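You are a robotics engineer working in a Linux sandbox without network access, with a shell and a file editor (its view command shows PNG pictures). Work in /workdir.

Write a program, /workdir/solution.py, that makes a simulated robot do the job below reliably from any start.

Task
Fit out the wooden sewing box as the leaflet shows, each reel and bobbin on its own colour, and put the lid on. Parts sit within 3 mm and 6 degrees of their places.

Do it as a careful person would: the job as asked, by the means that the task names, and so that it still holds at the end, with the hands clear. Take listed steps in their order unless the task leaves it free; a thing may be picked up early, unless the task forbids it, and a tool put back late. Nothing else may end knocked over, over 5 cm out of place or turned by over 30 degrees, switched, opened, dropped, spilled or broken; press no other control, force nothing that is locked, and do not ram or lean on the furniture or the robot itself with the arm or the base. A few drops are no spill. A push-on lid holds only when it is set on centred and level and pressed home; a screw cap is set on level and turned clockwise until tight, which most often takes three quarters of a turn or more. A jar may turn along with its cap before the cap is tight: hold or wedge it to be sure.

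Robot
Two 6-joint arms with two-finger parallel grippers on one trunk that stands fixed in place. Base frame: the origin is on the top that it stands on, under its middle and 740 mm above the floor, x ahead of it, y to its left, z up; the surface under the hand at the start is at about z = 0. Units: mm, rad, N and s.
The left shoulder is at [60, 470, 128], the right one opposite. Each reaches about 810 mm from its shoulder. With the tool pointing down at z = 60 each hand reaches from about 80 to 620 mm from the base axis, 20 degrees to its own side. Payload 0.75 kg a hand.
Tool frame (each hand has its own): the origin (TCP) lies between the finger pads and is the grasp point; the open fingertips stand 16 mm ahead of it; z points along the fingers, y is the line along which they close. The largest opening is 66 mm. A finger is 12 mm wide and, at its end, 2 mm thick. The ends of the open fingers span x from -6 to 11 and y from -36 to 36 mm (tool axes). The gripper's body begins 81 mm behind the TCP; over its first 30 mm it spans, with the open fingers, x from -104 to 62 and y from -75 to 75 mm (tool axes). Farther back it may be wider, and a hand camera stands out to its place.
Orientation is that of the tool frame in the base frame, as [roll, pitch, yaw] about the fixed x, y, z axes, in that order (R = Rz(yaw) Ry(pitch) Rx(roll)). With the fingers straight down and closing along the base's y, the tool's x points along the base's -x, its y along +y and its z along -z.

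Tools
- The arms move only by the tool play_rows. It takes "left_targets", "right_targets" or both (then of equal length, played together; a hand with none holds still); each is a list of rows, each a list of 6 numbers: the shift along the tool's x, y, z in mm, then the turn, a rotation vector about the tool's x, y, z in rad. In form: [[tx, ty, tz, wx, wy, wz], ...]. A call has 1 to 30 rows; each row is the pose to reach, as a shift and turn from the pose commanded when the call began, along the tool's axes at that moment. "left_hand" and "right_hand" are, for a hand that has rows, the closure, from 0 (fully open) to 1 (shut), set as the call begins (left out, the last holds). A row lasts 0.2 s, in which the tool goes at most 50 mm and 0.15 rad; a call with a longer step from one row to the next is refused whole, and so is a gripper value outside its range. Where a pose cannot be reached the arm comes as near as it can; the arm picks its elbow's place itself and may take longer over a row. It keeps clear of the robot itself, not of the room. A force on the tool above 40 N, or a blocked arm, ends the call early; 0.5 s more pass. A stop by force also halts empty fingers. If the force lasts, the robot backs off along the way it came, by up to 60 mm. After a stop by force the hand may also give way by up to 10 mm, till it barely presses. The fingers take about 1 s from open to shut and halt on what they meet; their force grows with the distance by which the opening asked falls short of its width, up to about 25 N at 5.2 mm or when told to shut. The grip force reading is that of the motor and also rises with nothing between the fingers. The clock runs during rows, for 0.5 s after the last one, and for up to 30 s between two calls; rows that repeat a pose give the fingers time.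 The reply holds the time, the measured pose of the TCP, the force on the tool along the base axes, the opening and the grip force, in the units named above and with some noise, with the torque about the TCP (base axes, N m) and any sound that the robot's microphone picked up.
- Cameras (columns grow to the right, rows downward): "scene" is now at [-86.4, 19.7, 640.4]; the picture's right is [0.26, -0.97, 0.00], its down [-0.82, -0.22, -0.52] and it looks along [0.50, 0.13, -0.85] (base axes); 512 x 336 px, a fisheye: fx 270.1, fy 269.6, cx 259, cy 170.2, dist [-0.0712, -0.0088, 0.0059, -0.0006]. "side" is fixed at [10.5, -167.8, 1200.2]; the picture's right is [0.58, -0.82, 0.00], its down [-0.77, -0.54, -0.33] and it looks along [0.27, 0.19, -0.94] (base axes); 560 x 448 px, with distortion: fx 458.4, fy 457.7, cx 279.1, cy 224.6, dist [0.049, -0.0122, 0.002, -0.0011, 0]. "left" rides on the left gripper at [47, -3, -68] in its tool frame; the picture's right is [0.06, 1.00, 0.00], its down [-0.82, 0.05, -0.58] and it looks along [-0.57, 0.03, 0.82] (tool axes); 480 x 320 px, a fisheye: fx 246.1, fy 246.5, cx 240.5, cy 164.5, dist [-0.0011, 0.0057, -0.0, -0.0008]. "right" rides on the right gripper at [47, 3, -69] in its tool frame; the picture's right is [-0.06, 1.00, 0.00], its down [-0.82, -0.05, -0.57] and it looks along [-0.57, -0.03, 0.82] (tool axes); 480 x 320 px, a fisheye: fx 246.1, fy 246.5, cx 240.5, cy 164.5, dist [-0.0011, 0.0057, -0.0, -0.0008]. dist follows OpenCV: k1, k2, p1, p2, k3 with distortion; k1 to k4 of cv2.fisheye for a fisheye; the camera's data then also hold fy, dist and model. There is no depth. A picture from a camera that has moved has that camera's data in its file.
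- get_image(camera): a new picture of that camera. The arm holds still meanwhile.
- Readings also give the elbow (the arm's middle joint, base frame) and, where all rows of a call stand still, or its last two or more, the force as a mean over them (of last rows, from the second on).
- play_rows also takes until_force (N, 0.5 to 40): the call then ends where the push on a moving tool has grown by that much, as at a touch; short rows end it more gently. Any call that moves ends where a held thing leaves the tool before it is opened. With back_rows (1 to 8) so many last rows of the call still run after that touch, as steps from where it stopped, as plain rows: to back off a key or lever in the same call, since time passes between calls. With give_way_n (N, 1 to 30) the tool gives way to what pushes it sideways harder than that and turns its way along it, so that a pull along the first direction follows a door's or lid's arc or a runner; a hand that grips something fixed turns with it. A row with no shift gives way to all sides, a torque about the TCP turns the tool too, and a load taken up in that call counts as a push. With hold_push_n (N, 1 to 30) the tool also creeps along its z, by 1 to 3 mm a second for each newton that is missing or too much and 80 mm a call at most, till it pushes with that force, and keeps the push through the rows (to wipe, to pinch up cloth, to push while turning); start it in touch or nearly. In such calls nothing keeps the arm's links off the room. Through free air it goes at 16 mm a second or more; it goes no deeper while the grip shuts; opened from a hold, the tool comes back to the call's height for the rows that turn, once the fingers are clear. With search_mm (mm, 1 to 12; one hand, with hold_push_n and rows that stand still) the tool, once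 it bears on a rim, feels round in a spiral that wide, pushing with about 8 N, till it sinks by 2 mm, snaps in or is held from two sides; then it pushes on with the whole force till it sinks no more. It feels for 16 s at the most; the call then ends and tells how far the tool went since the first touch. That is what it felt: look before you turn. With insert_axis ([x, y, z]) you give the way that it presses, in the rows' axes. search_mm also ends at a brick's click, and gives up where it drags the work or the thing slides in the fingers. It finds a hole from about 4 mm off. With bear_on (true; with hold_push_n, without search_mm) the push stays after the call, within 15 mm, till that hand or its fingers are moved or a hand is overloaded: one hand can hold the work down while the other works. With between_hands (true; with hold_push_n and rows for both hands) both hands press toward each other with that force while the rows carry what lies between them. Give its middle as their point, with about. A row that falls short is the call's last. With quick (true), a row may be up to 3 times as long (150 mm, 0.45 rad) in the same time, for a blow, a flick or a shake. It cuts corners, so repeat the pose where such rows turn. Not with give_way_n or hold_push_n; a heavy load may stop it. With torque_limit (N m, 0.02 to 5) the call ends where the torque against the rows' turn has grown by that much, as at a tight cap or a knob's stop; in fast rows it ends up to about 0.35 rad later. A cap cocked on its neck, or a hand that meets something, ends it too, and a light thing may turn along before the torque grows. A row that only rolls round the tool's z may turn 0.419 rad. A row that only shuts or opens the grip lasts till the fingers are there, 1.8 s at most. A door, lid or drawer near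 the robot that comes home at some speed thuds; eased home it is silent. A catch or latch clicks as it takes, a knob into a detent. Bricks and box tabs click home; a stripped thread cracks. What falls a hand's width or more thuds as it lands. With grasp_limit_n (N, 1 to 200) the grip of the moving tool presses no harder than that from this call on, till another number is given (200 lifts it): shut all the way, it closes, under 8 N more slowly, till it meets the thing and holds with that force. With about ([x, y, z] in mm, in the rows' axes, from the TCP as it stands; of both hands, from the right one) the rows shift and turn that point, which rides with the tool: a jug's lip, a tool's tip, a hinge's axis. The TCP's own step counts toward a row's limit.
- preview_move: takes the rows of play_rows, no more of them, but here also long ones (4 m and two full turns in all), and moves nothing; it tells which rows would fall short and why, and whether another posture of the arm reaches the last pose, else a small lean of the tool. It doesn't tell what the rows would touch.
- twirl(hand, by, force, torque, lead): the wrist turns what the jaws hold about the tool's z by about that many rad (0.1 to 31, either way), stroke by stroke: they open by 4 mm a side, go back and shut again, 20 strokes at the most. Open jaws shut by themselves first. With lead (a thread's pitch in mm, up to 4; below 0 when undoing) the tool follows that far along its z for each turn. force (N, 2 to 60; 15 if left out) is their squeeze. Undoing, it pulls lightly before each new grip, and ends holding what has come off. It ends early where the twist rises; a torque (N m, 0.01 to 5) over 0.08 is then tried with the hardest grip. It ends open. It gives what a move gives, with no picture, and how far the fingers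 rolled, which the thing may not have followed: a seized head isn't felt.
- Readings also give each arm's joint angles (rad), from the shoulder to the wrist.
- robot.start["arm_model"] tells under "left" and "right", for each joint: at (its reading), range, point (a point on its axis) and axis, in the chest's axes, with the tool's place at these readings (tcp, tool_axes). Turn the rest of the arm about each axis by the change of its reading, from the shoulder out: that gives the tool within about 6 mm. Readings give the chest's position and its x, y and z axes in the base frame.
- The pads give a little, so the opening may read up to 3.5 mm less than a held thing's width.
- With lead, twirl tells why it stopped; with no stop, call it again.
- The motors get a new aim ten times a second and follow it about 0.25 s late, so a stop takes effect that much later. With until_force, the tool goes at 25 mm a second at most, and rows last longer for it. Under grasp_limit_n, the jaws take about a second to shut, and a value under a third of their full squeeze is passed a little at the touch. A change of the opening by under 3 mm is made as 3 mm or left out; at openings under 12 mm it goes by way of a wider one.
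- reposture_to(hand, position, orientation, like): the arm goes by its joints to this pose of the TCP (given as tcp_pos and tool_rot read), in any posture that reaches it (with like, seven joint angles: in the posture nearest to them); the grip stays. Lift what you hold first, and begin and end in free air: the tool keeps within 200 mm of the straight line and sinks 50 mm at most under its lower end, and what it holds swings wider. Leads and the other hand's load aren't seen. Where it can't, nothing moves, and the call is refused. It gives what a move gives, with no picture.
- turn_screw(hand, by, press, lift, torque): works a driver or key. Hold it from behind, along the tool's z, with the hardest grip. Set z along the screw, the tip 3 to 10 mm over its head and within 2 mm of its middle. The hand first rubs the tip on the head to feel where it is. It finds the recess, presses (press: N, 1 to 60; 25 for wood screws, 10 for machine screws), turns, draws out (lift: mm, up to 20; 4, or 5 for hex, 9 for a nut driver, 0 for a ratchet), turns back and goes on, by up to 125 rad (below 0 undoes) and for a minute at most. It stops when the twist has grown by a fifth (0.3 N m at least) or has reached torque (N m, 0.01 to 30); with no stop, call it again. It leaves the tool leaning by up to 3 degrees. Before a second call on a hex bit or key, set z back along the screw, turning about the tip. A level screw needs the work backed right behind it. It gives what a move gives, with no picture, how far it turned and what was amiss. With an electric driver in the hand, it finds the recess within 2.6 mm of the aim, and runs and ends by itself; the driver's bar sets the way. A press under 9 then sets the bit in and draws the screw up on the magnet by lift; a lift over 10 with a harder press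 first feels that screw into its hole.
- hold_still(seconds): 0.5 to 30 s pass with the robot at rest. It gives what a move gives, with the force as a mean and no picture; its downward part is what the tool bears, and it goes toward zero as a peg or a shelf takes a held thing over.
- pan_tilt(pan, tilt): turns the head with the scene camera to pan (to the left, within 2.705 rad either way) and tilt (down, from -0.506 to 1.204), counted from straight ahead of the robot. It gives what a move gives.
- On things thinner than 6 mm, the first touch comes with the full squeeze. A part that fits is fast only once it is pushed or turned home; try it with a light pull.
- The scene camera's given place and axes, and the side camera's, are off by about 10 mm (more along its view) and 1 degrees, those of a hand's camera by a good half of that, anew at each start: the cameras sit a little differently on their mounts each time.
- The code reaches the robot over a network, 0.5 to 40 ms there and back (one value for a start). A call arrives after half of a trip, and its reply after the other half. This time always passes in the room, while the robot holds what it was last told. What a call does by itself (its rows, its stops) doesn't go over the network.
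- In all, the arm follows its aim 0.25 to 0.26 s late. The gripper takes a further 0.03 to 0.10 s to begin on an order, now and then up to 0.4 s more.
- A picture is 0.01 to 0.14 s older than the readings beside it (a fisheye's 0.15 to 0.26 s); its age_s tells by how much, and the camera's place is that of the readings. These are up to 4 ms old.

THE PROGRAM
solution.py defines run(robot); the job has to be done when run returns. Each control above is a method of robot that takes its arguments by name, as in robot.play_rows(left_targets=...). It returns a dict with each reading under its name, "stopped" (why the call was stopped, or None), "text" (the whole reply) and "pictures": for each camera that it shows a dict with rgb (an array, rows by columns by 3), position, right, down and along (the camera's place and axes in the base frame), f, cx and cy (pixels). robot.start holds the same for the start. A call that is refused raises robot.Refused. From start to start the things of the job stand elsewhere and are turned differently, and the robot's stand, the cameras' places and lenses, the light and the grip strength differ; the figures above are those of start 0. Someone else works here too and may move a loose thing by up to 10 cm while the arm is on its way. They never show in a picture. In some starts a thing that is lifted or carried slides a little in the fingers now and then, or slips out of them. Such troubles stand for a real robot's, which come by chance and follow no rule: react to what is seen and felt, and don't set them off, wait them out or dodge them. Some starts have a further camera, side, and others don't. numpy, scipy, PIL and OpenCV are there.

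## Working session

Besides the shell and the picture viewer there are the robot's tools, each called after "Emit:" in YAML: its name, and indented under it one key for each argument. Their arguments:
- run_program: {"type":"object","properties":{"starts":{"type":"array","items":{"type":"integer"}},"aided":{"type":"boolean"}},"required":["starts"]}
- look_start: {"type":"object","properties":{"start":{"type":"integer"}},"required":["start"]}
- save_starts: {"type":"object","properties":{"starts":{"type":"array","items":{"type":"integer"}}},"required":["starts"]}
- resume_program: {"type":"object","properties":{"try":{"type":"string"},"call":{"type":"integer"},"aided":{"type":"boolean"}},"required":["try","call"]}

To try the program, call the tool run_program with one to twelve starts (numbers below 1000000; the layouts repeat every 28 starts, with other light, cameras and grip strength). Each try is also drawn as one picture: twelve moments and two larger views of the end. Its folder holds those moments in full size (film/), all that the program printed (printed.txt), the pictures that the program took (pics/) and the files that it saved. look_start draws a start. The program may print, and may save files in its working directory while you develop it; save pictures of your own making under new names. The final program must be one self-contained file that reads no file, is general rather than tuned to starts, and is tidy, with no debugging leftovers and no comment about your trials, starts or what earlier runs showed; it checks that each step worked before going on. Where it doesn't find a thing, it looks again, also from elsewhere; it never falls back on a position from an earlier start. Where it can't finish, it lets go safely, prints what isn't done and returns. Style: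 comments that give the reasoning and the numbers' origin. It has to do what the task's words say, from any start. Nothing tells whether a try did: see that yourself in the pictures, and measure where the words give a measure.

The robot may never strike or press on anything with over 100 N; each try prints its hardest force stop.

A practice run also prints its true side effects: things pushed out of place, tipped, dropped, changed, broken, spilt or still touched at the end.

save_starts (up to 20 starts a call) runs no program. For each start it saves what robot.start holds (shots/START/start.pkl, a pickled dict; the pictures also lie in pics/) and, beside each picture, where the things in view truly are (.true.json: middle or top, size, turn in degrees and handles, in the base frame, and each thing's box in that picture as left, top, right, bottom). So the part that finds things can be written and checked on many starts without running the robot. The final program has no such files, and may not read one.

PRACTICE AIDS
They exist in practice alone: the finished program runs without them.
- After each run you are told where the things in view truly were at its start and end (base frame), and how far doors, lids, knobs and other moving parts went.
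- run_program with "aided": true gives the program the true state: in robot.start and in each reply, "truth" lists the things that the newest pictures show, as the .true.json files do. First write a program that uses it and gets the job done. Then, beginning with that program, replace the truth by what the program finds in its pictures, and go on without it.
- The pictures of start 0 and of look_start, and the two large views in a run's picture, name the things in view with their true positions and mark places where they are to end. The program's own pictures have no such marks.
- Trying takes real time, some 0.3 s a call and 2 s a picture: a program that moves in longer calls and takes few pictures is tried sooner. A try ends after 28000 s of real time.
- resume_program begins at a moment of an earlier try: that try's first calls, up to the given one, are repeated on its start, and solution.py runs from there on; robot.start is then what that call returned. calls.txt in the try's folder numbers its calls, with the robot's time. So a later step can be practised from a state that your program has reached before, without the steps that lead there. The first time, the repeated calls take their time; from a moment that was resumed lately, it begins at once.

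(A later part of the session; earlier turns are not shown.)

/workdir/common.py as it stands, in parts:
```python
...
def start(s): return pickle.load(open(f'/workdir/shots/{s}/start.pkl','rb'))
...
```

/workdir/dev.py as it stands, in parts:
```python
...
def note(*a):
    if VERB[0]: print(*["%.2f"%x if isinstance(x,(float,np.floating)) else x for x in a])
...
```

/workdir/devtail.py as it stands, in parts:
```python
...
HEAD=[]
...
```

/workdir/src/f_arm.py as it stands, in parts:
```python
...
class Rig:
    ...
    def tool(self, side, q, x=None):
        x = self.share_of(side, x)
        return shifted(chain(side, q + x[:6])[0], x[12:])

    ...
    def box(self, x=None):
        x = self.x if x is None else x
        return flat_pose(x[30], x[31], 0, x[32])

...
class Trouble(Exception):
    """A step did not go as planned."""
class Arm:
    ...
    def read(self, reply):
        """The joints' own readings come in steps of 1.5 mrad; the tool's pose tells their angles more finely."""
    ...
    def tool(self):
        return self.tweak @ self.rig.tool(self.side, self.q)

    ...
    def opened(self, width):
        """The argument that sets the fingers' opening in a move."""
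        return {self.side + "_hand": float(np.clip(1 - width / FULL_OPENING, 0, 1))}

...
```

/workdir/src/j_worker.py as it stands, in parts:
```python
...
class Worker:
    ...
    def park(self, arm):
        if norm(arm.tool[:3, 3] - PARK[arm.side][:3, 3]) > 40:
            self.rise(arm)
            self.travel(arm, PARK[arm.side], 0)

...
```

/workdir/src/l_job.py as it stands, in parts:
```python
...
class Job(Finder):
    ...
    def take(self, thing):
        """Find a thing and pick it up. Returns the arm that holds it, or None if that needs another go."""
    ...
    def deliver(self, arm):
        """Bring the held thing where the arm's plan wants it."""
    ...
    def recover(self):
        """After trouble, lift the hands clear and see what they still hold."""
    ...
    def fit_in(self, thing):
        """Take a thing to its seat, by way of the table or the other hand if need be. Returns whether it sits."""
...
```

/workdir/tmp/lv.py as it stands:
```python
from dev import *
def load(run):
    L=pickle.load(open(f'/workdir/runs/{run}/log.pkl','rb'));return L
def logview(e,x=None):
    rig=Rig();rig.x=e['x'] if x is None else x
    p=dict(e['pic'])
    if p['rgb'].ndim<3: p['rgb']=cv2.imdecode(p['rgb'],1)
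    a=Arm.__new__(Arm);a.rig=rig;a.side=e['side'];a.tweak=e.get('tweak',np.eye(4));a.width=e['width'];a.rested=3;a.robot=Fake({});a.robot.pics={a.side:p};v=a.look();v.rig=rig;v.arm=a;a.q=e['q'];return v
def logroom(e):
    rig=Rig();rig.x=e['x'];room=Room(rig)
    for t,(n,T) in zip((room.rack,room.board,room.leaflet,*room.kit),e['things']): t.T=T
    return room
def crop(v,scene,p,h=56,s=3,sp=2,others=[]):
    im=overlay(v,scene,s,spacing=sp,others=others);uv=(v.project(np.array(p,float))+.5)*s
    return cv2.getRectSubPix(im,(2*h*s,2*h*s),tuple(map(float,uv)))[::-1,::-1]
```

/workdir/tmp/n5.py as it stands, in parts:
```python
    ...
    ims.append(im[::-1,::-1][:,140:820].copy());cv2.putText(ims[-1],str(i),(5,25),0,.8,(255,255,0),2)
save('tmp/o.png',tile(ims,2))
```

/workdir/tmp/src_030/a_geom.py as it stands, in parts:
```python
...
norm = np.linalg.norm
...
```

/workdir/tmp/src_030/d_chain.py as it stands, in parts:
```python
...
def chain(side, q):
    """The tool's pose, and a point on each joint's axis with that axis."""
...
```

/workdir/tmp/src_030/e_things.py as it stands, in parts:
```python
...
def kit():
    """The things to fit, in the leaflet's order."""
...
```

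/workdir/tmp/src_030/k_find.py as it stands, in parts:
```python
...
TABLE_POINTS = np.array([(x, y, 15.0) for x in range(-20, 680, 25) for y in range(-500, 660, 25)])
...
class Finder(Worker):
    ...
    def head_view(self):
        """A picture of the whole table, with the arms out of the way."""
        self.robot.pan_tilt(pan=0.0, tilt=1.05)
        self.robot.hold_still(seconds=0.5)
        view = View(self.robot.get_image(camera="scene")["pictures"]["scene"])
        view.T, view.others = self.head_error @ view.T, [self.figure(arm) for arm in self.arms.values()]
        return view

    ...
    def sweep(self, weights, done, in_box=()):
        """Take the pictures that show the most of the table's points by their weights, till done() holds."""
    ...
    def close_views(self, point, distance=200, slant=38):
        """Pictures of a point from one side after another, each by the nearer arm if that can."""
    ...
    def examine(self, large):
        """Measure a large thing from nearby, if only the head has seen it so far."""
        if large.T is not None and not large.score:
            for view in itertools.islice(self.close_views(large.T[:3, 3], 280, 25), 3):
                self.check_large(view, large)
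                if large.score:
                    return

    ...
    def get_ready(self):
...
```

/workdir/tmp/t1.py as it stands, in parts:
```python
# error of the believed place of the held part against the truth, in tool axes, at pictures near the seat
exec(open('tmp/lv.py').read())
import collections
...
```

```bash
cd /workdir; grep -n -B12 -A8 "TROUBLE stopped" runs/026_start5/notes.txt | cut -c1-160; ls runs/026_start5; grep -n "left the tool" -B3 runs/026_start5/calls.txt | cut -c1-220; ./py - <<'E'
import pickle
L=pickle.load(open('runs/026_start5/log.pkl','rb'))['log']
for i in (18,20,21,22,23,24,25,26,27,28,29,30,len(L)-1):
    if i<len(L) and L[i]['truth']: print(i,[t for t in L[i]['truth'] if 'long' in t['name']])
E
```

```text
73- 25 sweep right 76.73 0.17
74- 26 large leaflet 40 0.60 0.36 786 0.36 [-16.  -15.3]
75- 26 large leaflet 125 0.60 0.32 789 0.35 [-18.  -15.1]
76- 26 sweep right 46.38 0.16
77- 27 check pincushion 0.95 0.95
78- 27 found tape measure 0.83 [359. 458.  18.] 0.01
79- 27 sweep left 42.93 0.13
80- 27 == long divider right seat 2.90 [ 356.1 -277.7    8. ] 0.00
81- 28 large lid 40 0.45 0.52 186 0.98 [ 0.1 -0.2]
82- 28 refit long divider 86 0.74 [0.1 0.  0.4]
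83- 29 refit long divider 78 0.90 [-0.4  0.2 -0.2]
84- 29 grasp [ 0.4  0.2 -0. ] 2.90
85: 29 TROUBLE stopped in row 5 (right hand): the held thing left the tool; the commanded pose is now the measured one
86- 29 rack 0.80
87- 30 large rack 40 1.00 0.63 273 0.43 [-5.9 21.2]
88- 30 large rack 40 1.00 0.73 280 0.68 [ -8.2 -10.6]
89- 30 TROUBLE the long divider is not to be found
90- 30 rack 0.80
91- 31 large rack 40 1.00 0.63 275 0.42 [-5.9 21.2]
92- 31 large rack 40 1.00 0.73 280 0.67 [ -8.2 -10.7]
93- 31 TROUBLE the long divider is not to be found
calls.txt
film
film.png
log.pkl
notes.txt
pics
printed.txt
solution.py
18 [{'name': 'long divider', 'centre': [358.0, -277.0, 30.0], 'size': [268.0, 4.0, 44.0], 'yaw': -4.0, 'tilt': 0, 'foot_top_z': [8.0, 52.0]}]
20 [{'name': 'long divider', 'centre': [358.0, -277.0, 30.0], 'size': [268.0, 4.0, 44.0], 'yaw': -4.0, 'tilt': 0, 'foot_top_z': [8.0, 52.0]}]
21 [{'name': 'long divider', 'centre': [358.0, -277.0, 30.0], 'size': [268.0, 4.0, 44.0], 'yaw': -4.0, 'tilt': 0, 'foot_top_z': [8.0, 52.0]}]
22 [{'name': 'long divider', 'centre': [358.0, -277.0, 30.0], 'size': [268.0, 4.0, 44.0], 'yaw': -4.0, 'tilt': 0, 'foot_top_z': [8.0, 52.0]}]
23 [{'name': 'long divider', 'centre': [358.0, -277.0, 30.0], 'size': [268.0, 4.0, 44.0], 'yaw': -4.0, 'tilt': 0, 'foot_top_z': [8.0, 52.0]}]
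24 [{'name': 'long divider', 'centre': [358.0, -277.0, 30.0], 'size': [268.0, 4.0, 44.0], 'yaw': -4.0, 'tilt': 0, 'foot_top_z': [8.0, 52.0]}]
25 [{'name': 'long divider', 'centre': [358.0, -277.0, 30.0], 'size': [268.0, 4.0, 44.0], 'yaw': -4.0, 'tilt': 0, 'foot_top_z': [8.0, 52.0]}]
26 [{'name': 'long divider', 'centre': [358.0, -277.0, 30.0], 'size': [268.0, 4.0, 44.0], 'yaw': -4.0, 'tilt': 0, 'foot_top_z': [8.0, 52.0]}]
27 [{'name': 'long divider', 'centre': [358.0, -277.0, 30.0], 'size': [268.0, 4.0, 44.0], 'yaw': -4.0, 'tilt': 0, 'foot_top_z': [8.0, 52.0]}]
28 [{'name': 'long divider', 'centre': [358.0, -277.0, 30.0], 'size': [268.0, 4.0, 44.0], 'yaw': -4.0, 'tilt': 0, 'foot_top_z': [8.0, 52.0]}]
29 [{'name': 'long divider', 'centre': [354.0, -278.0, 42.0], 'size': [268.0, 4.0, 44.0], 'yaw': -5.0, 'tilt': 9, 'foot_top_z': [0.0, 85.0]}]
30 [{'name': 'long divider', 'centre': [354.0, -278.0, 42.0], 'size': [268.0, 4.0, 44.0], 'yaw': -5.0, 'tilt': 9, 'foot_top_z': [0.0, 85.0]}]
32 [{'name': 'long divider', 'centre': [354.0, -278.0, 42.0], 'size': [268.0, 4.0, 44.0], 'yaw': -5.0, 'tilt': 9, 'foot_top_z': [0.0, 85.0]}]
```

View /workdir/runs/026_start5/film.png

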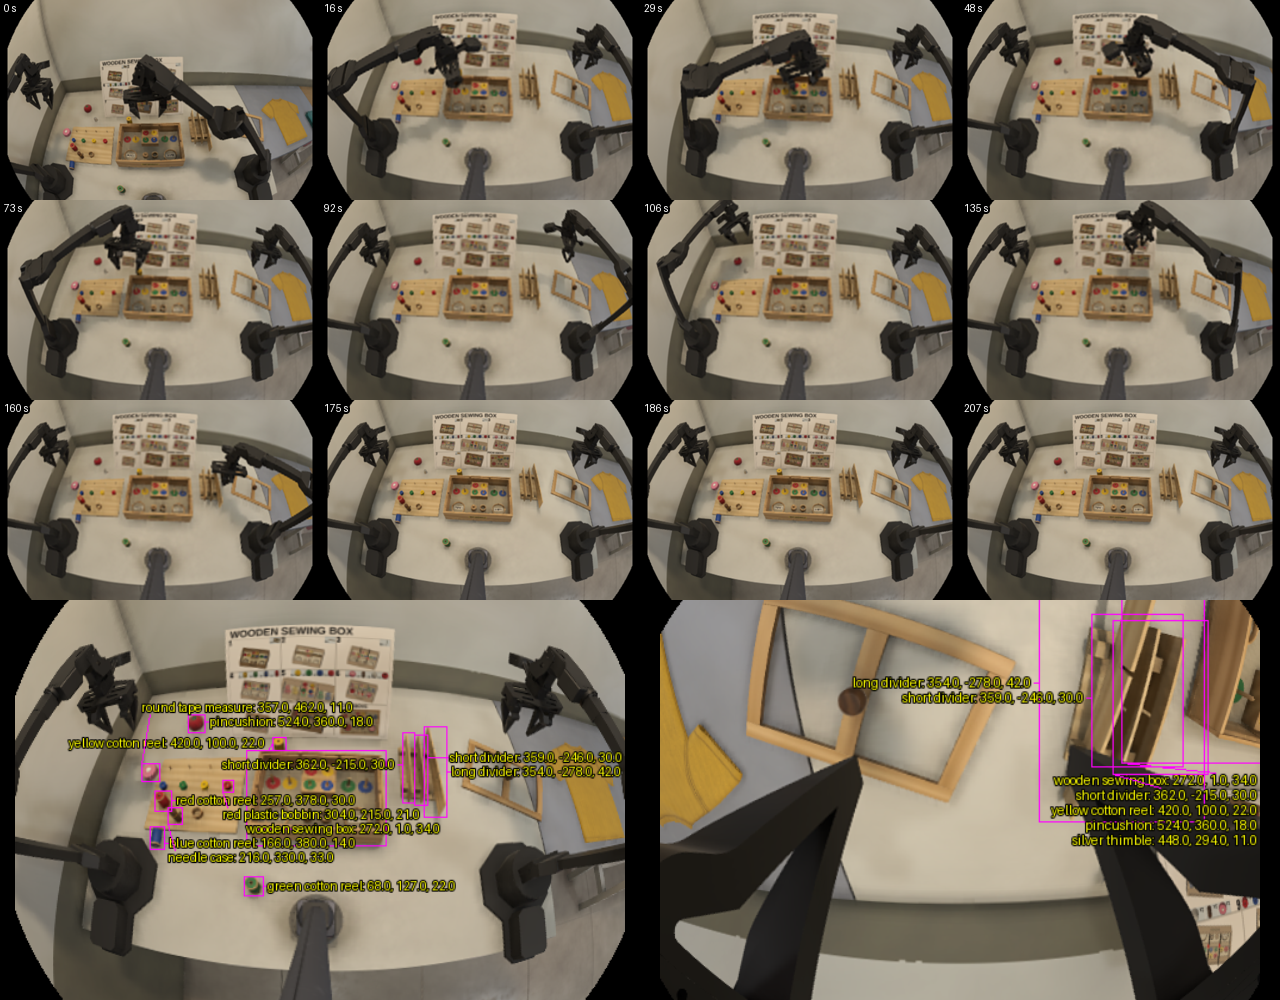

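```bash
cd /workdir; cat > exp_inject.py <<'E'
# fault injection: the named things slip from the fingers once, after a random carried distance
DROPS={};GONE={}
_play=Arm.play
def play_inj(a,aims,**o):
    t=a.held
    if t is not None and id(t) in DROPS and a.width<a.plan.span+2 and not o:
        P=np.array([chain(a.side,q)[0][:3,3] for q in [a.aim,*aims]]);c=GONE.get(id(t),0)+np.cumsum(norm(np.diff(P,axis=0),axis=1))
        GONE[id(t)]=c[-1]
        if c[-1]>DROPS[id(t)]:
            k=int(np.argmax(c>DROPS.pop(id(t))))+1
            _play(a,aims[:k]+[aims[k-1]])
            try:
                _play(a,[a.aim],**a.opened(a.plan.span+8));_play(a,[a.aim]*2);_play(a,[a.aim],**a.opened(0))
            except Trouble as e: note('inj',e)
            note('DROPPED',t.name,c[k-1],(a.tool@a.hold)[:3,3]);print('DROPPED',t.name,round(c[k-1]),(a.tool@a.hold)[:3,3].round())
            raise Trouble('injected slip')
    _play(a,aims,**o)
Arm.play=play_inj
def seed(robot): return np.random.default_rng(int(abs(np.sum(robot.start['pictures']['scene']['position']))*1000)+SALT)
def prelude(job):
    *parts,lid=job.room.kit
    job.get_ready()
    job.sweep(np.ones(len(TABLE_POINTS), np.float32), lambda: all(t.score > t.shape.clear for t in parts[3:]))
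    for large in (job.room.board, lid, job.room.rack): job.examine(large)
def way(job,t):
    return 75+norm((job.rig.box()@t.seat)[:2,3]-t.T[:2,3])*1.1
E
cat > exp_d1.py <<'E'
SALT=1
def run2(robot):
    job=Job(robot);r=seed(robot);prelude(job);kit=job.room.kit
    k=r.integers(3)
    for t in kit[:k]: TAG[0]=t.name;job.fit_in(t)
    t=kit[k];TAG[0]=t.name
    DROPS[id(t)]=r.uniform(15,75) if r.random()<0.4 else r.uniform(75,way(job,t))
    try:
        arm=None
        while not arm: arm=job.take(t)
        job.deliver(arm)
    except Trouble as e: note(e);job.recover()
    TAG[0]='fallen';note('last',t.last[:3,3]);HEAD.append(dict(last=t.last,k=k))
    for v in itertools.islice(job.close_views(np.r_[t.last[:2,3],30],270,28),4): pass
    for a in job.arms.values(): job.park(a)
    job.head_view()
E
cat exp_inject.py exp_d1.py > exp_x.py; ./build exp_x.py
```

```text
(no output)
```

Emit:
run_program:
  starts: [0,1,3,4,5,6,7,8,9,10,12,13]
  aided: true

```text
start 0: the program ran to its end; ended at 384 s after 326 calls; force stops 0; side effects: none; picture: runs/032_start0/film.png
truly, at the start (base frame, mm): wooden sewing box middle [238.0, 85.0, 34.0], turned -5.0 degrees; long divider middle [296.0, -140.0, 30.0], turned -13.0 degrees; short divider middle [303.0, -109.0, 30.0], turned -13.0 degrees; short divider middle [310.0, -78.0, 30.0], turned -13.0 degrees; red cotton reel middle [151.0, 360.0, 22.0], turned -7.0 degrees; red plastic bobbin middle [354.0, 265.0, 21.0], turned -90.0 degrees; blue cotton reel middle [444.0, 389.0, 30.0], turned 32.0 degrees; blue plastic bobbin middle [354.0, 445.0, 21.0], turned -90.0 degrees; green cotton reel middle [229.0, 552.0, 22.0], turned -65.0 degrees; green plastic bobbin middle [354.0, 385.0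, 21.0], turned -90.0 degrees; yellow cotton reel middle [560.0, 431.0, 22.0], turned 176.0 degrees; yellow plastic bobbin middle [354.0, 325.0, 21.0], turned -90.0 degrees; pincushion middle [282.0, 443.0, 26.0], turned -90.0 degrees; round tape measure middle [471.0, -34.0, 11.0], turned 32.0 degrees; silver thimble middle [292.0, 556.0, 11.0], turned -156.0 degrees; needle case middle [440.0, 257.0, 33.0], turned 51.0 degrees
truly, at the end (base frame, mm): wooden sewing box middle [238.0, 85.0, 34.0], turned -5.0 degrees; long divider middle [238.0, 85.0, 32.0], turned 174.0 degrees; short divider middle [337.0, -61.0, 17.0], turned 23.0 degrees; short divider middle [194.0, 90.0, 32.0], turned -95.0 degrees; red cotton reel middle [151.0, 360.0, 22.0], turned -7.0 degrees; red plastic bobbin middle [354.0, 265.0, 21.0], turned -90.0 degrees; blue cotton reel middle [444.0, 389.0, 30.0], turned 32.0 degrees; blue plastic bobbin middle [354.0, 445.0, 21.0], turned -90.0 degrees; green cotton reel middle [229.0, 552.0, 22.0], turned -65.0 degrees; green plastic bobbin middle [354.0, 385.0, 21.0], turned -90.0 degrees; yellow cotton reel middle [560.0, 431.0, 22.0], turned 176.0 degrees; yellow plastic bobbin middle [354.0, 325.0, 21.0], turned -90.0 degrees; pincushion middle [282.0, 443.0, 26.0], turned -90.0 degrees; round tape measure middle [471.0, -34.0, 11.0], turned 32.0 degrees; silver thimble middle [292.0, 556.0, 11.0], turned -156.0 degrees; needle case middle [440.0, 257.0, 33.0], turned 51.0 degrees
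DROPPED short divider 143 [303. -64. 113.]
cpu 32 pictures 73

start 1: the program ran to its end; ended at 314 s after 266 calls; force stops 0; side effects: none; picture: runs/032_start1/film.png
truly, at the start (base frame, mm): wooden sewing box middle [326.0, 56.0, 34.0], turned -92.0 degrees; long divider middle [348.0, -200.0, 30.0], turned -16.0 degrees; short divider middle [357.0, -169.0, 30.0], turned -16.0 degrees; short divider middle [366.0, -138.0, 30.0], turned -16.0 degrees; red cotton reel middle [514.0, 368.0, 22.0], turned 116.0 degrees; red plastic bobbin middle [354.0, 265.0, 21.0], turned -90.0 degrees; blue cotton reel middle [476.0, 44.0, 22.0], turned -44.0 degrees; blue plastic bobbin middle [354.0, 445.0, 21.0], turned -90.0 degrees; green cotton reel middle [218.0, 501.0, 22.0], turned -79.0 degrees; green plastic bobbin middle [354.0, 385.0, 21.0], turned -90.0 degrees; yellow cotton reel middle [555.0, 301.0, 22.0], turned 9.0 degrees; yellow plastic bobbin middle [354.0, 325.0, 21.0], turned -90.0 degrees; pincushion middle [222.0, 400.0, 22.0], turned 59.0 degrees; round tape measure middle [107.0, 178.0, 11.0], turned 139.0 degrees; silver thimble middle [392.0, 332.0, 19.0], turned 41.0 degrees; needle case middle [192.0, 212.0, 25.0], turned -151.0 degrees
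truly, at the end (base frame, mm): wooden sewing box middle [326.0, 56.0, 34.0], turned -92.0 degrees; long divider middle [325.0, 56.0, 32.0], turned 88.0 degrees; short divider middle [355.0, -172.0, 30.0], turned -16.0 degrees; short divider middle [362.0, -156.0, 41.0], turned -16.0 degrees; red cotton reel middle [514.0, 368.0, 22.0], turned 116.0 degrees; red plastic bobbin middle [354.0, 265.0, 21.0], turned -90.0 degrees; blue cotton reel middle [476.0, 44.0, 22.0], turned -44.0 degrees; blue plastic bobbin middle [354.0, 445.0, 21.0], turned -90.0 degrees; green cotton reel middle [218.0, 501.0, 22.0], turned -79.0 degrees; green plastic bobbin middle [354.0, 385.0, 21.0], turned -90.0 degrees; yellow cotton reel middle [555.0, 301.0, 22.0], turned 9.0 degrees; yellow plastic bobbin middle [354.0, 325.0, 21.0], turned -90.0 degrees; pincushion middle [222.0, 400.0, 22.0], turned 59.0 degrees; round tape measure middle [107.0, 178.0, 11.0], turned 139.0 degrees; silver thimble middle [392.0, 332.0, 19.0], turned 41.0 degrees; needle case middle [192.0, 212.0, 25.0], turned -151.0 degrees
DROPPED short divider 70 [ 372. -136.   60.]
cpu 30 pictures 61

start 3: the program ran to its end; ended at 391 s after 318 calls; force stops 0; side effects: none; picture: runs/032_start3/film.png
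truly, at the start (base frame, mm): wooden sewing box middle [286.0, -12.0, 34.0], turned -87.0 degrees; long divider middle [327.0, -264.0, 30.0], turned -8.0 degrees; short divider middle [332.0, -233.0, 30.0], turned -8.0 degrees; short divider middle [336.0, -201.0, 30.0], turned -8.0 degrees; red cotton reel middle [209.0, 469.0, 22.0], turned 5.0 degrees; red plastic bobbin middle [354.0, 215.0, 21.0], turned -90.0 degrees; blue cotton reel middle [109.0, 115.0, 22.0], turned -70.0 degrees; blue plastic bobbin middle [354.0, 395.0, 21.0], turned -90.0 degrees; green cotton reel middle [604.0, 291.0, 22.0], turned 30.0 degrees; green plastic bobbin middle [354.0, 335.0, 21.0], turned -90.0 degrees; yellow cotton reel middle [490.0, 356.0, 22.0], turned -84.0 degrees; yellow plastic bobbin middle [354.0, 275.0, 21.0], turned -90.0 degrees; pincushion middle [57.0, 198.0, 18.0], turned -68.0 degrees; round tape measure middle [272.0, 184.0, 19.0], turned 103.0 degrees; silver thimble middle [382.0, 153.0, 9.0], turned -29.0 degrees; needle case middle [181.0, 374.0, 25.0], turned -39.0 degrees
truly, at the end (base frame, mm): wooden sewing box middle [286.0, -12.0, 34.0], turned -87.0 degrees; long divider middle [286.0, -12.0, 32.0], turned 93.0 degrees; short divider middle [340.0, -236.0, 40.0], turned -9.0 degrees; short divider middle [283.0, 32.0, 32.0], turned 3.0 degrees; red cotton reel middle [209.0, 469.0, 22.0], turned 5.0 degrees; red plastic bobbin middle [354.0, 215.0, 21.0], turned -90.0 degrees; blue cotton reel middle [109.0, 115.0, 22.0], turned -70.0 degrees; blue plastic bobbin middle [354.0, 395.0, 21.0], turned -90.0 degrees; green cotton reel middle [604.0, 291.0, 22.0], turned 30.0 degrees; green plastic bobbin middle [354.0, 335.0, 21.0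], turned -90.0 degrees; yellow cotton reel middle [490.0, 356.0, 22.0], turned -84.0 degrees; yellow plastic bobbin middle [354.0, 275.0, 21.0], turned -90.0 degrees; pincushion middle [57.0, 198.0, 18.0], turned -68.0 degrees; round tape measure middle [272.0, 184.0, 19.0], turned 103.0 degrees; silver thimble middle [382.0, 153.0, 9.0], turned -29.0 degrees; needle case middle [181.0, 374.0, 25.0], turned -39.0 degrees
DROPPED short divider 65 [ 334. -232.   56.]
cpu 33 pictures 73

start 4: the program ran to its end; ended at 212 s after 115 calls; force stops 0; side effects: none; picture: runs/032_start4/film.png
truly, at the start (base frame, mm): wooden sewing box middle [278.0, 44.0, 34.0], turned -95.0 degrees; long divider middle [274.0, -207.0, 30.0], turned -5.0 degrees; short divider middle [277.0, -175.0, 30.0], turned -5.0 degrees; short divider middle [279.0, -143.0, 30.0], turned -5.0 degrees; red cotton reel middle [115.0, 329.0, 22.0], turned -142.0 degrees; red plastic bobbin middle [304.0, 265.0, 21.0], turned -90.0 degrees; blue cotton reel middle [371.0, 232.0, 30.0], turned 73.0 degrees; blue plastic bobbin middle [304.0, 445.0, 21.0], turned -90.0 degrees; green cotton reel middle [195.0, 427.0, 30.0], turned 60.0 degrees; green plastic bobbin middle [304.0, 385.0, 21.0], turned -90.0 degrees; yellow cotton reel middle [291.0, 579.0, 22.0], turned 10.0 degrees; yellow plastic bobbin middle [304.0, 325.0, 21.0], turned -90.0 degrees; pincushion middle [500.0, 316.0, 18.0], turned 139.0 degrees; round tape measure middle [507.0, 483.0, 11.0], turned -140.0 degrees; silver thimble middle [483.0, 410.0, 11.0], turned -72.0 degrees; needle case middle [250.0, 296.0, 33.0], turned -147.0 degrees
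truly, at the end (base frame, mm): wooden sewing box middle [278.0, 44.0, 34.0], turned -95.0 degrees; long divider middle [297.0, -146.0, 54.0], turned 13.0 degrees; short divider middle [277.0, -174.0, 30.0], turned -5.0 degrees; short divider middle [280.0, -142.0, 30.0], turned -5.0 degrees; red cotton reel middle [115.0, 329.0, 22.0], turned -142.0 degrees; red plastic bobbin middle [304.0, 265.0, 21.0], turned -90.0 degrees; blue cotton reel middle [371.0, 232.0, 30.0], turned 73.0 degrees; blue plastic bobbin middle [304.0, 445.0, 21.0], turned -90.0 degrees; green cotton reel middle [195.0, 427.0, 30.0], turned 60.0 degrees; green plastic bobbin middle [304.0, 385.0, 21.0], turned -90.0 degrees; yellow cotton reel middle [291.0, 579.0, 22.0], turned 10.0 degrees; yellow plastic bobbin middle [304.0, 325.0, 21.0], turned -90.0 degrees; pincushion middle [500.0, 316.0, 18.0], turned 139.0 degrees; round tape measure middle [507.0, 483.0, 11.0], turned -140.0 degrees; silver thimble middle [483.0, 410.0, 11.0], turned -72.0 degrees; needle case middle [250.0, 296.0, 33.0], turned -147.0 degrees
DROPPED long divider 148 [ 289. -122.   89.]
cpu 26 pictures 36

start 5: the program ran to its end; ended at 176 s after 99 calls; force stops 0; side effects: none; picture: runs/032_start5/film.png
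truly, at the start (base frame, mm): wooden sewing box middle [272.0, 1.0, 34.0], turned -92.0 degrees; long divider middle [358.0, -277.0, 30.0], turned -4.0 degrees; short divider middle [360.0, -245.0, 30.0], turned -4.0 degrees; short divider middle [362.0, -213.0, 30.0], turned -4.0 degrees; red cotton reel middle [257.0, 378.0, 30.0], turned 80.0 degrees; red plastic bobbin middle [304.0, 215.0, 21.0], turned -90.0 degrees; blue cotton reel middle [166.0, 380.0, 14.0], turned -85.0 degrees; blue plastic bobbin middle [304.0, 395.0, 21.0], turned -90.0 degrees; green cotton reel middle [68.0, 127.0, 22.0], turned -22.0 degrees; green plastic bobbin middle [304.0, 335.0, 21.0], turned -90.0 degrees; yellow cotton reel middle [420.0, 100.0, 22.0], turned -133.0 degrees; yellow plastic bobbin middle [304.0, 275.0, 21.0], turned -90.0 degrees; pincushion middle [524.0, 360.0, 18.0], turned 108.0 degrees; round tape measure middle [357.0, 462.0, 11.0], turned 52.0 degrees; silver thimble middle [448.0, 294.0, 11.0], turned -7.0 degrees; needle case middle [216.0, 330.0, 33.0], turned -32.0 degrees
truly, at the end (base frame, mm): wooden sewing box middle [272.0, 1.0, 34.0], turned -92.0 degrees; long divider middle [255.0, 0.0, 43.0], turned 74.0 degrees; short divider middle [360.0, -247.0, 30.0], turned -4.0 degrees; short divider middle [362.0, -215.0, 30.0], turned -4.0 degrees; red cotton reel middle [257.0, 378.0, 30.0], turned 80.0 degrees; red plastic bobbin middle [304.0, 215.0, 21.0], turned -90.0 degrees; blue cotton reel middle [166.0, 380.0, 14.0], turned -85.0 degrees; blue plastic bobbin middle [304.0, 395.0, 21.0], turned -90.0 degrees; green cotton reel middle [68.0, 127.0, 22.0], turned -22.0 degrees; green plastic bobbin middle [304.0, 335.0, 21.0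], turned -90.0 degrees; yellow cotton reel middle [420.0, 100.0, 22.0], turned -133.0 degrees; yellow plastic bobbin middle [304.0, 275.0, 21.0], turned -90.0 degrees; pincushion middle [524.0, 360.0, 18.0], turned 108.0 degrees; round tape measure middle [357.0, 462.0, 11.0], turned 52.0 degrees; silver thimble middle [448.0, 294.0, 11.0], turned -7.0 degrees; needle case middle [216.0, 330.0, 33.0], turned -32.0 degrees
DROPPED long divider 291 [283. -13.  81.]
cpu 22 pictures 31

start 6: the program ran to its end; ended at 217 s after 116 calls; force stops 0; side effects: none; picture: runs/032_start6/film.png
truly, at the start (base frame, mm): wooden sewing box middle [262.0, -10.0, 34.0], turned -91.0 degrees; long divider middle [320.0, -301.0, 30.0], turned 6.0 degrees; short divider middle [316.0, -269.0, 30.0], turned 6.0 degrees; short divider middle [313.0, -237.0, 30.0], turned 6.0 degrees; red cotton reel middle [163.0, 310.0, 30.0], turned -154.0 degrees; red plastic bobbin middle [268.0, 217.0, 21.0], turned -93.0 degrees; blue cotton reel middle [488.0, 296.0, 22.0], turned -144.0 degrees; blue plastic bobbin middle [278.0, 397.0, 21.0], turned -93.0 degrees; green cotton reel middle [240.0, 167.0, 25.0], turned -173.0 degrees; green plastic bobbin middle [275.0, 337.0, 21.0], turned -93.0 degrees; yellow cotton reel middle [415.0, 309.0, 22.0], turned -149.0 degrees; yellow plastic bobbin middle [272.0, 277.0, 21.0], turned -93.0 degrees; pincushion middle [348.0, 531.0, 18.0], turned -160.0 degrees; round tape measure middle [198.0, 526.0, 11.0], turned -127.0 degrees; silver thimble middle [528.0, 402.0, 11.0], turned 45.0 degrees; needle case middle [201.0, 421.0, 33.0], turned 122.0 degrees
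truly, at the end (base frame, mm): wooden sewing box middle [262.0, -10.0, 34.0], turned -91.0 degrees; long divider middle [316.0, -301.0, 42.0], turned 7.0 degrees; short divider middle [316.0, -270.0, 30.0], turned 6.0 degrees; short divider middle [313.0, -238.0, 30.0], turned 6.0 degrees; red cotton reel middle [163.0, 310.0, 30.0], turned -154.0 degrees; red plastic bobbin middle [268.0, 217.0, 21.0], turned -93.0 degrees; blue cotton reel middle [488.0, 296.0, 22.0], turned -144.0 degrees; blue plastic bobbin middle [278.0, 397.0, 21.0], turned -93.0 degrees; green cotton reel middle [240.0, 167.0, 25.0], turned -173.0 degrees; green plastic bobbin middle [275.0, 337.0, 21.0], turned -93.0 degrees; yellow cotton reel middle [415.0, 309.0, 22.0], turned -149.0 degrees; yellow plastic bobbin middle [272.0, 277.0, 21.0], turned -93.0 degrees; pincushion middle [348.0, 531.0, 18.0], turned -160.0 degrees; round tape measure middle [198.0, 526.0, 11.0], turned -127.0 degrees; silver thimble middle [528.0, 402.0, 11.0], turned 45.0 degrees; needle case middle [201.0, 421.0, 33.0], turned 122.0 degrees
DROPPED long divider 63 [ 312. -296.   60.]
cpu 28 pictures 36

start 7: the program ran to its end; ended at 146 s after 86 calls; force stops 0; side effects: none; picture: runs/032_start7/film.png
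truly, at the start (base frame, mm): wooden sewing box middle [192.0, -8.0, 34.0], turned -84.0 degrees; long divider middle [416.0, -251.0, 30.0], turned -4.0 degrees; short divider middle [419.0, -219.0, 30.0], turned -4.0 degrees; short divider middle [421.0, -187.0, 30.0], turned -4.0 degrees; red cotton reel middle [145.0, 175.0, 22.0], turned -58.0 degrees; red plastic bobbin middle [359.0, 208.0, 21.0], turned -90.0 degrees; blue cotton reel middle [329.0, 441.0, 22.0], turned -29.0 degrees; blue plastic bobbin middle [357.0, 388.0, 21.0], turned -90.0 degrees; green cotton reel middle [144.0, 327.0, 22.0], turned -166.0 degrees; green plastic bobbin middle [358.0, 328.0, 21.0], turned -90.0 degrees; yellow cotton reel middle [436.0, 14.0, 22.0], turned 79.0 degrees; yellow plastic bobbin middle [358.0, 268.0, 21.0], turned -90.0 degrees; pincushion middle [527.0, 354.0, 18.0], turned -169.0 degrees; round tape measure middle [286.0, 212.0, 19.0], turned -90.0 degrees; silver thimble middle [456.0, 62.0, 11.0], turned -109.0 degrees; needle case middle [212.0, 299.0, 9.0], turned -84.0 degrees
truly, at the end (base frame, mm): wooden sewing box middle [192.0, -8.0, 34.0], turned -84.0 degrees; long divider middle [419.0, -248.0, 30.0], turned -4.0 degrees; short divider middle [420.0, -216.0, 30.0], turned -4.0 degrees; short divider middle [422.0, -184.0, 30.0], turned -4.0 degrees; red cotton reel middle [145.0, 175.0, 22.0], turned -58.0 degrees; red plastic bobbin middle [359.0, 208.0, 21.0], turned -90.0 degrees; blue cotton reel middle [329.0, 441.0, 22.0], turned -29.0 degrees; blue plastic bobbin middle [357.0, 388.0, 21.0], turned -90.0 degrees; green cotton reel middle [144.0, 327.0, 22.0], turned -166.0 degrees; green plastic bobbin middle [358.0, 328.0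, 21.0], turned -90.0 degrees; yellow cotton reel middle [436.0, 14.0, 22.0], turned 79.0 degrees; yellow plastic bobbin middle [358.0, 268.0, 21.0], turned -90.0 degrees; pincushion middle [527.0, 354.0, 18.0], turned -169.0 degrees; round tape measure middle [286.0, 212.0, 19.0], turned -90.0 degrees; silver thimble middle [456.0, 62.0, 11.0], turned -109.0 degrees; needle case middle [212.0, 299.0, 9.0], turned -84.0 degrees
DROPPED long divider 65 [ 422. -246.   59.]
cpu 19 pictures 25

start 8: the program ran to its end; ended at 283 s after 269 calls; force stops 0; side effects: none; picture: runs/032_start8/film.png
truly, at the start (base frame, mm): wooden sewing box middle [229.0, 61.0, 34.0], turned 170.0 degrees; long divider middle [330.0, -205.0, 30.0], turned -12.0 degrees; short divider middle [336.0, -173.0, 30.0], turned -12.0 degrees; short divider middle [343.0, -142.0, 30.0], turned -12.0 degrees; red cotton reel middle [429.0, -24.0, 22.0], turned -79.0 degrees; red plastic bobbin middle [354.0, 265.0, 21.0], turned -90.0 degrees; blue cotton reel middle [577.0, 361.0, 22.0], turned -70.0 degrees; blue plastic bobbin middle [354.0, 445.0, 21.0], turned -90.0 degrees; green cotton reel middle [518.0, 453.0, 22.0], turned -104.0 degrees; green plastic bobbin middle [354.0, 385.0, 21.0], turned -90.0 degrees; yellow cotton reel middle [445.0, 446.0, 30.0], turned -56.0 degrees; yellow plastic bobbin middle [354.0, 325.0, 21.0], turned -90.0 degrees; pincushion middle [273.0, 479.0, 26.0], turned 14.0 degrees; round tape measure middle [258.0, 255.0, 19.0], turned 41.0 degrees; silver thimble middle [167.0, 274.0, 11.0], turned 107.0 degrees; needle case middle [453.0, 106.0, 25.0], turned 26.0 degrees
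truly, at the end (base frame, mm): wooden sewing box middle [229.0, 61.0, 34.0], turned 170.0 degrees; long divider middle [229.0, 61.0, 32.0], turned -10.0 degrees; short divider middle [305.0, -95.0, 2.0], turned -12.0 degrees; short divider middle [272.0, 54.0, 32.0], turned 80.0 degrees; red cotton reel middle [429.0, -24.0, 22.0], turned -79.0 degrees; red plastic bobbin middle [354.0, 265.0, 21.0], turned -90.0 degrees; blue cotton reel middle [577.0, 361.0, 22.0], turned -70.0 degrees; blue plastic bobbin middle [354.0, 445.0, 21.0], turned -90.0 degrees; green cotton reel middle [518.0, 453.0, 22.0], turned -104.0 degrees; green plastic bobbin middle [354.0, 385.0, 21.0], turned -90.0 degrees; yellow cotton reel middle [445.0, 446.0, 30.0], turned -56.0 degrees; yellow plastic bobbin middle [354.0, 325.0, 21.0], turned -90.0 degrees; pincushion middle [273.0, 479.0, 26.0], turned 14.0 degrees; round tape measure middle [258.0, 255.0, 19.0], turned 41.0 degrees; silver thimble middle [167.0, 274.0, 11.0], turned 107.0 degrees; needle case middle [453.0, 106.0, 25.0], turned 26.0 degrees
DROPPED short divider 157 [ 320. -116.  106.]
cpu 26 pictures 59

start 9: the program ran to its end; ended at 181 s after 105 calls; force stops 0; side effects: none; picture: runs/032_start9/film.png
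truly, at the start (base frame, mm): wooden sewing box middle [241.0, 6.0, 34.0], turned 32.0 degrees; long divider middle [230.0, -263.0, 30.0], turned -12.0 degrees; short divider middle [237.0, -231.0, 30.0], turned -12.0 degrees; short divider middle [243.0, -200.0, 30.0], turned -12.0 degrees; red cotton reel middle [444.0, 360.0, 22.0], turned -31.0 degrees; red plastic bobbin middle [304.0, 215.0, 21.0], turned -90.0 degrees; blue cotton reel middle [128.0, 265.0, 22.0], turned 119.0 degrees; blue plastic bobbin middle [304.0, 395.0, 21.0], turned -90.0 degrees; green cotton reel middle [289.0, 544.0, 22.0], turned -10.0 degrees; green plastic bobbin middle [304.0, 335.0, 21.0], turned -90.0 degrees; yellow cotton reel middle [478.0, 260.0, 22.0], turned -167.0 degrees; yellow plastic bobbin middle [304.0, 275.0, 21.0], turned -90.0 degrees; pincushion middle [224.0, 408.0, 26.0], turned -147.0 degrees; round tape measure middle [198.0, 219.0, 19.0], turned -113.0 degrees; silver thimble middle [390.0, 319.0, 19.0], turned -170.0 degrees; needle case middle [339.0, 525.0, 25.0], turned -2.0 degrees
truly, at the end (base frame, mm): wooden sewing box middle [241.0, 6.0, 34.0], turned 32.0 degrees; long divider middle [247.0, -214.0, 43.0], turned -12.0 degrees; short divider middle [236.0, -232.0, 30.0], turned -12.0 degrees; short divider middle [243.0, -200.0, 30.0], turned -12.0 degrees; red cotton reel middle [444.0, 360.0, 22.0], turned -31.0 degrees; red plastic bobbin middle [304.0, 215.0, 21.0], turned -90.0 degrees; blue cotton reel middle [128.0, 265.0, 22.0], turned 119.0 degrees; blue plastic bobbin middle [304.0, 395.0, 21.0], turned -90.0 degrees; green cotton reel middle [289.0, 544.0, 22.0], turned -10.0 degrees; green plastic bobbin middle [304.0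, 335.0, 21.0], turned -90.0 degrees; yellow cotton reel middle [478.0, 260.0, 22.0], turned -167.0 degrees; yellow plastic bobbin middle [304.0, 275.0, 21.0], turned -90.0 degrees; pincushion middle [224.0, 408.0, 26.0], turned -147.0 degrees; round tape measure middle [198.0, 219.0, 19.0], turned -113.0 degrees; silver thimble middle [390.0, 319.0, 19.0], turned -170.0 degrees; needle case middle [339.0, 525.0, 25.0], turned -2.0 degrees
DROPPED long divider 127 [ 242. -233.   89.]
cpu 23 pictures 32

start 10: the program ran to its end; ended at 172 s after 97 calls; force stops 0; side effects: none; picture: runs/032_start10/film.png
truly, at the start (base frame, mm): wooden sewing box middle [320.0, -33.0, 34.0], turned -172.0 degrees; long divider middle [332.0, -251.0, 30.0], turned -6.0 degrees; short divider middle [335.0, -219.0, 30.0], turned -6.0 degrees; short divider middle [338.0, -187.0, 30.0], turned -6.0 degrees; red cotton reel middle [430.0, 492.0, 22.0], turned 23.0 degrees; red plastic bobbin middle [354.0, 215.0, 21.0], turned -90.0 degrees; blue cotton reel middle [116.0, 103.0, 22.0], turned -158.0 degrees; blue plastic bobbin middle [354.0, 395.0, 21.0], turned -90.0 degrees; green cotton reel middle [346.0, 148.0, 14.0], turned 177.0 degrees; green plastic bobbin middle [354.0, 335.0, 21.0], turned -90.0 degrees; yellow cotton reel middle [456.0, 131.0, 22.0], turned -66.0 degrees; yellow plastic bobbin middle [354.0, 275.0, 21.0], turned -90.0 degrees; pincushion middle [118.0, 219.0, 18.0], turned 105.0 degrees; round tape measure middle [236.0, 411.0, 18.0], turned -129.0 degrees; silver thimble middle [252.0, 262.0, 19.0], turned 93.0 degrees; needle case middle [208.0, 338.0, 9.0], turned -89.0 degrees
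truly, at the end (base frame, mm): wooden sewing box middle [320.0, -33.0, 34.0], turned -172.0 degrees; long divider middle [327.0, -290.0, 8.0], turned -5.0 degrees; short divider middle [335.0, -219.0, 30.0], turned -6.0 degrees; short divider middle [339.0, -187.0, 30.0], turned -6.0 degrees; red cotton reel middle [430.0, 492.0, 22.0], turned 23.0 degrees; red plastic bobbin middle [354.0, 215.0, 21.0], turned -90.0 degrees; blue cotton reel middle [116.0, 103.0, 22.0], turned -158.0 degrees; blue plastic bobbin middle [354.0, 395.0, 21.0], turned -90.0 degrees; green cotton reel middle [346.0, 148.0, 14.0], turned 177.0 degrees; green plastic bobbin middle [354.0, 335.0, 21.0], turned -90.0 degrees; yellow cotton reel middle [456.0, 131.0, 22.0], turned -66.0 degrees; yellow plastic bobbin middle [354.0, 275.0, 21.0], turned -90.0 degrees; pincushion middle [118.0, 219.0, 18.0], turned 105.0 degrees; round tape measure middle [236.0, 411.0, 18.0], turned -129.0 degrees; silver thimble middle [252.0, 262.0, 19.0], turned 93.0 degrees; needle case middle [208.0, 338.0, 9.0], turned -89.0 degrees
DROPPED long divider 65 [ 336. -248.   58.]
cpu 24 pictures 31

start 12: the program ran to its end; ended at 201 s after 106 calls; force stops 0; side effects: none; picture: runs/032_start12/film.png
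truly, at the start (base frame, mm): wooden sewing box middle [378.0, 55.0, 34.0], turned -80.0 degrees; long divider middle [252.0, -209.0, 30.0], turned 2.0 degrees; short divider middle [251.0, -177.0, 30.0], turned 2.0 degrees; short divider middle [250.0, -145.0, 30.0], turned 2.0 degrees; red cotton reel middle [136.0, 296.0, 22.0], turned -18.0 degrees; red plastic bobbin middle [354.0, 265.0, 21.0], turned -90.0 degrees; blue cotton reel middle [477.0, 286.0, 22.0], turned -166.0 degrees; blue plastic bobbin middle [354.0, 445.0, 21.0], turned -90.0 degrees; green cotton reel middle [312.0, 388.0, 30.0], turned -17.0 degrees; green plastic bobbin middle [354.0, 385.0, 21.0], turned -90.0 degrees; yellow cotton reel middle [568.0, 481.0, 22.0], turned 117.0 degrees; yellow plastic bobbin middle [354.0, 325.0, 21.0], turned -90.0 degrees; pincushion middle [518.0, 360.0, 18.0], turned 150.0 degrees; round tape measure middle [135.0, 171.0, 11.0], turned 57.0 degrees; silver thimble middle [229.0, 25.0, 11.0], turned 106.0 degrees; needle case middle [203.0, 486.0, 25.0], turned -54.0 degrees
truly, at the end (base frame, mm): wooden sewing box middle [378.0, 55.0, 34.0], turned -80.0 degrees; long divider middle [254.0, -209.0, 30.0], turned 2.0 degrees; short divider middle [251.0, -177.0, 30.0], turned 2.0 degrees; short divider middle [250.0, -145.0, 30.0], turned 2.0 degrees; red cotton reel middle [136.0, 296.0, 22.0], turned -18.0 degrees; red plastic bobbin middle [354.0, 265.0, 21.0], turned -90.0 degrees; blue cotton reel middle [477.0, 286.0, 22.0], turned -166.0 degrees; blue plastic bobbin middle [354.0, 445.0, 21.0], turned -90.0 degrees; green cotton reel middle [312.0, 388.0, 30.0], turned -17.0 degrees; green plastic bobbin middle [354.0, 385.0, 21.0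], turned -90.0 degrees; yellow cotton reel middle [568.0, 481.0, 22.0], turned 117.0 degrees; yellow plastic bobbin middle [354.0, 325.0, 21.0], turned -90.0 degrees; pincushion middle [518.0, 360.0, 18.0], turned 150.0 degrees; round tape measure middle [135.0, 171.0, 11.0], turned 57.0 degrees; silver thimble middle [229.0, 25.0, 11.0], turned 106.0 degrees; needle case middle [203.0, 486.0, 25.0], turned -54.0 degrees
DROPPED long divider 68 [ 251. -208.   58.]
cpu 23 pictures 32

start 13: the program ran to its end; ended at 328 s after 275 calls; force stops 0; side effects: none; picture: runs/032_start13/film.png
truly, at the start (base frame, mm): wooden sewing box middle [218.0, 20.0, 34.0], turned -5.0 degrees; long divider middle [364.0, -207.0, 30.0], turned 0.0 degrees; short divider middle [364.0, -175.0, 30.0], turned 0.0 degrees; short divider middle [364.0, -143.0, 30.0], turned 0.0 degrees; red cotton reel middle [534.0, 417.0, 22.0], turned -156.0 degrees; red plastic bobbin middle [354.0, 265.0, 21.0], turned -90.0 degrees; blue cotton reel middle [159.0, 299.0, 22.0], turned 125.0 degrees; blue plastic bobbin middle [354.0, 445.0, 21.0], turned -90.0 degrees; green cotton reel middle [158.0, 361.0, 22.0], turned 28.0 degrees; green plastic bobbin middle [354.0, 385.0, 21.0], turned -90.0 degrees; yellow cotton reel middle [582.0, 350.0, 22.0], turned -128.0 degrees; yellow plastic bobbin middle [354.0, 325.0, 21.0], turned -90.0 degrees; pincushion middle [479.0, 532.0, 18.0], turned 95.0 degrees; round tape measure middle [233.0, 249.0, 17.0], turned 18.0 degrees; silver thimble middle [536.0, 299.0, 11.0], turned 172.0 degrees; needle case middle [249.0, 319.0, 33.0], turned 154.0 degrees
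truly, at the end (base frame, mm): wooden sewing box middle [218.0, 19.0, 34.0], turned -5.0 degrees; long divider middle [218.0, 19.0, 32.0], turned -5.0 degrees; short divider middle [354.0, -146.0, 49.0], turned 12.0 degrees; short divider middle [174.0, 23.0, 32.0], turned 85.0 degrees; red cotton reel middle [534.0, 417.0, 22.0], turned -156.0 degrees; red plastic bobbin middle [354.0, 265.0, 21.0], turned -90.0 degrees; blue cotton reel middle [159.0, 299.0, 22.0], turned 125.0 degrees; green cotton reel middle [158.0, 361.0, 22.0], turned 28.0 degrees; green plastic bobbin middle [354.0, 385.0, 21.0], turned -90.0 degrees; yellow cotton reel middle [582.0, 350.0, 22.0], turned -128.0 degrees; yellow plastic bobbin middle [354.0, 325.0, 21.0], turned -90.0 degrees; pincushion middle [479.0, 532.0, 18.0], turned 95.0 degrees; round tape measure middle [233.0, 249.0, 17.0], turned 18.0 degrees; silver thimble middle [536.0, 299.0, 11.0], turned 172.0 degrees; needle case middle [249.0, 319.0, 33.0], turned 154.0 degrees; glazed lid middle [400.0, -355.0, 18.0], turned -1.0 degrees
DROPPED short divider 127 [ 357. -149.   78.]
cpu 27 pictures 62
```

```bash
cd /workdir; cat > tmp/f1.py <<'E'
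exec(open('tmp/lv.py').read())
ims=[]
for s in (0,1,3,4,5,6,7,8,9,10,12,13):
    L=load(f'032_start{s}');E=[e for e in L['log'] if e['tag']=='fallen'];info=[h for h in L['head'] if 'k' in h][0]
    im=cv2.imdecode(E[0]['pic']['rgb'],1)[:240,80:400].copy();cv2.putText(im,str(s),(5,20),0,.7,(255,255,0),2);ims.append(im)
    print(s,len(E),info['k'],[(t['centre'],t['yaw'],t['tilt'],t['foot_top_z']) for t in E[0]['truth'] if 'divider' in t['name'] and (t['tilt'] or t['centre'][2] not in (30,32))])
cv2.imwrite('tmp/o.png',np.vstack([np.hstack(ims[i:i+4]) for i in (0,4,8)])[...,::-1])
E
./py tmp/f1.py
```

```text
0 4 2 [([337.0, -61.0, 17.0], 23.0, 96, [0.0, 34.0])]
1 4 1 [([355.0, -172.0, 30.0], -16.0, 2, [8.0, 52.0]), ([362.0, -156.0, 41.0], -16.0, 49, [25.0, 57.0])]
3 4 2 [([340.0, -236.0, 40.0], -9.0, 9, [5.0, 76.0])]
4 4 0 [([297.0, -146.0, 54.0], 13.0, 90, [52.0, 56.0])]
5 4 0 [([255.0, 0.0, 43.0], 74.0, 110, [11.0, 76.0])]
6 4 0 [([316.0, -301.0, 42.0], 7.0, 9, [0.0, 84.0])]
7 4 0 []
8 4 2 [([305.0, -95.0, 2.0], -12.0, 90, [0.0, 4.0])]
9 4 0 [([247.0, -214.0, 43.0], -12.0, 46, [26.0, 61.0]), ([236.0, -232.0, 30.0], -12.0, 2, [8.0, 52.0]), ([243.0, -200.0, 30.0], -12.0, 2, [8.0, 52.0])]
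10 4 0 [([327.0, -290.0, 8.0], -5.0, 84, [0.0, 16.0])]
12 4 0 []
13 4 2 [([354.0, -146.0, 49.0], 12.0, 0, [27.0, 71.0])]
```

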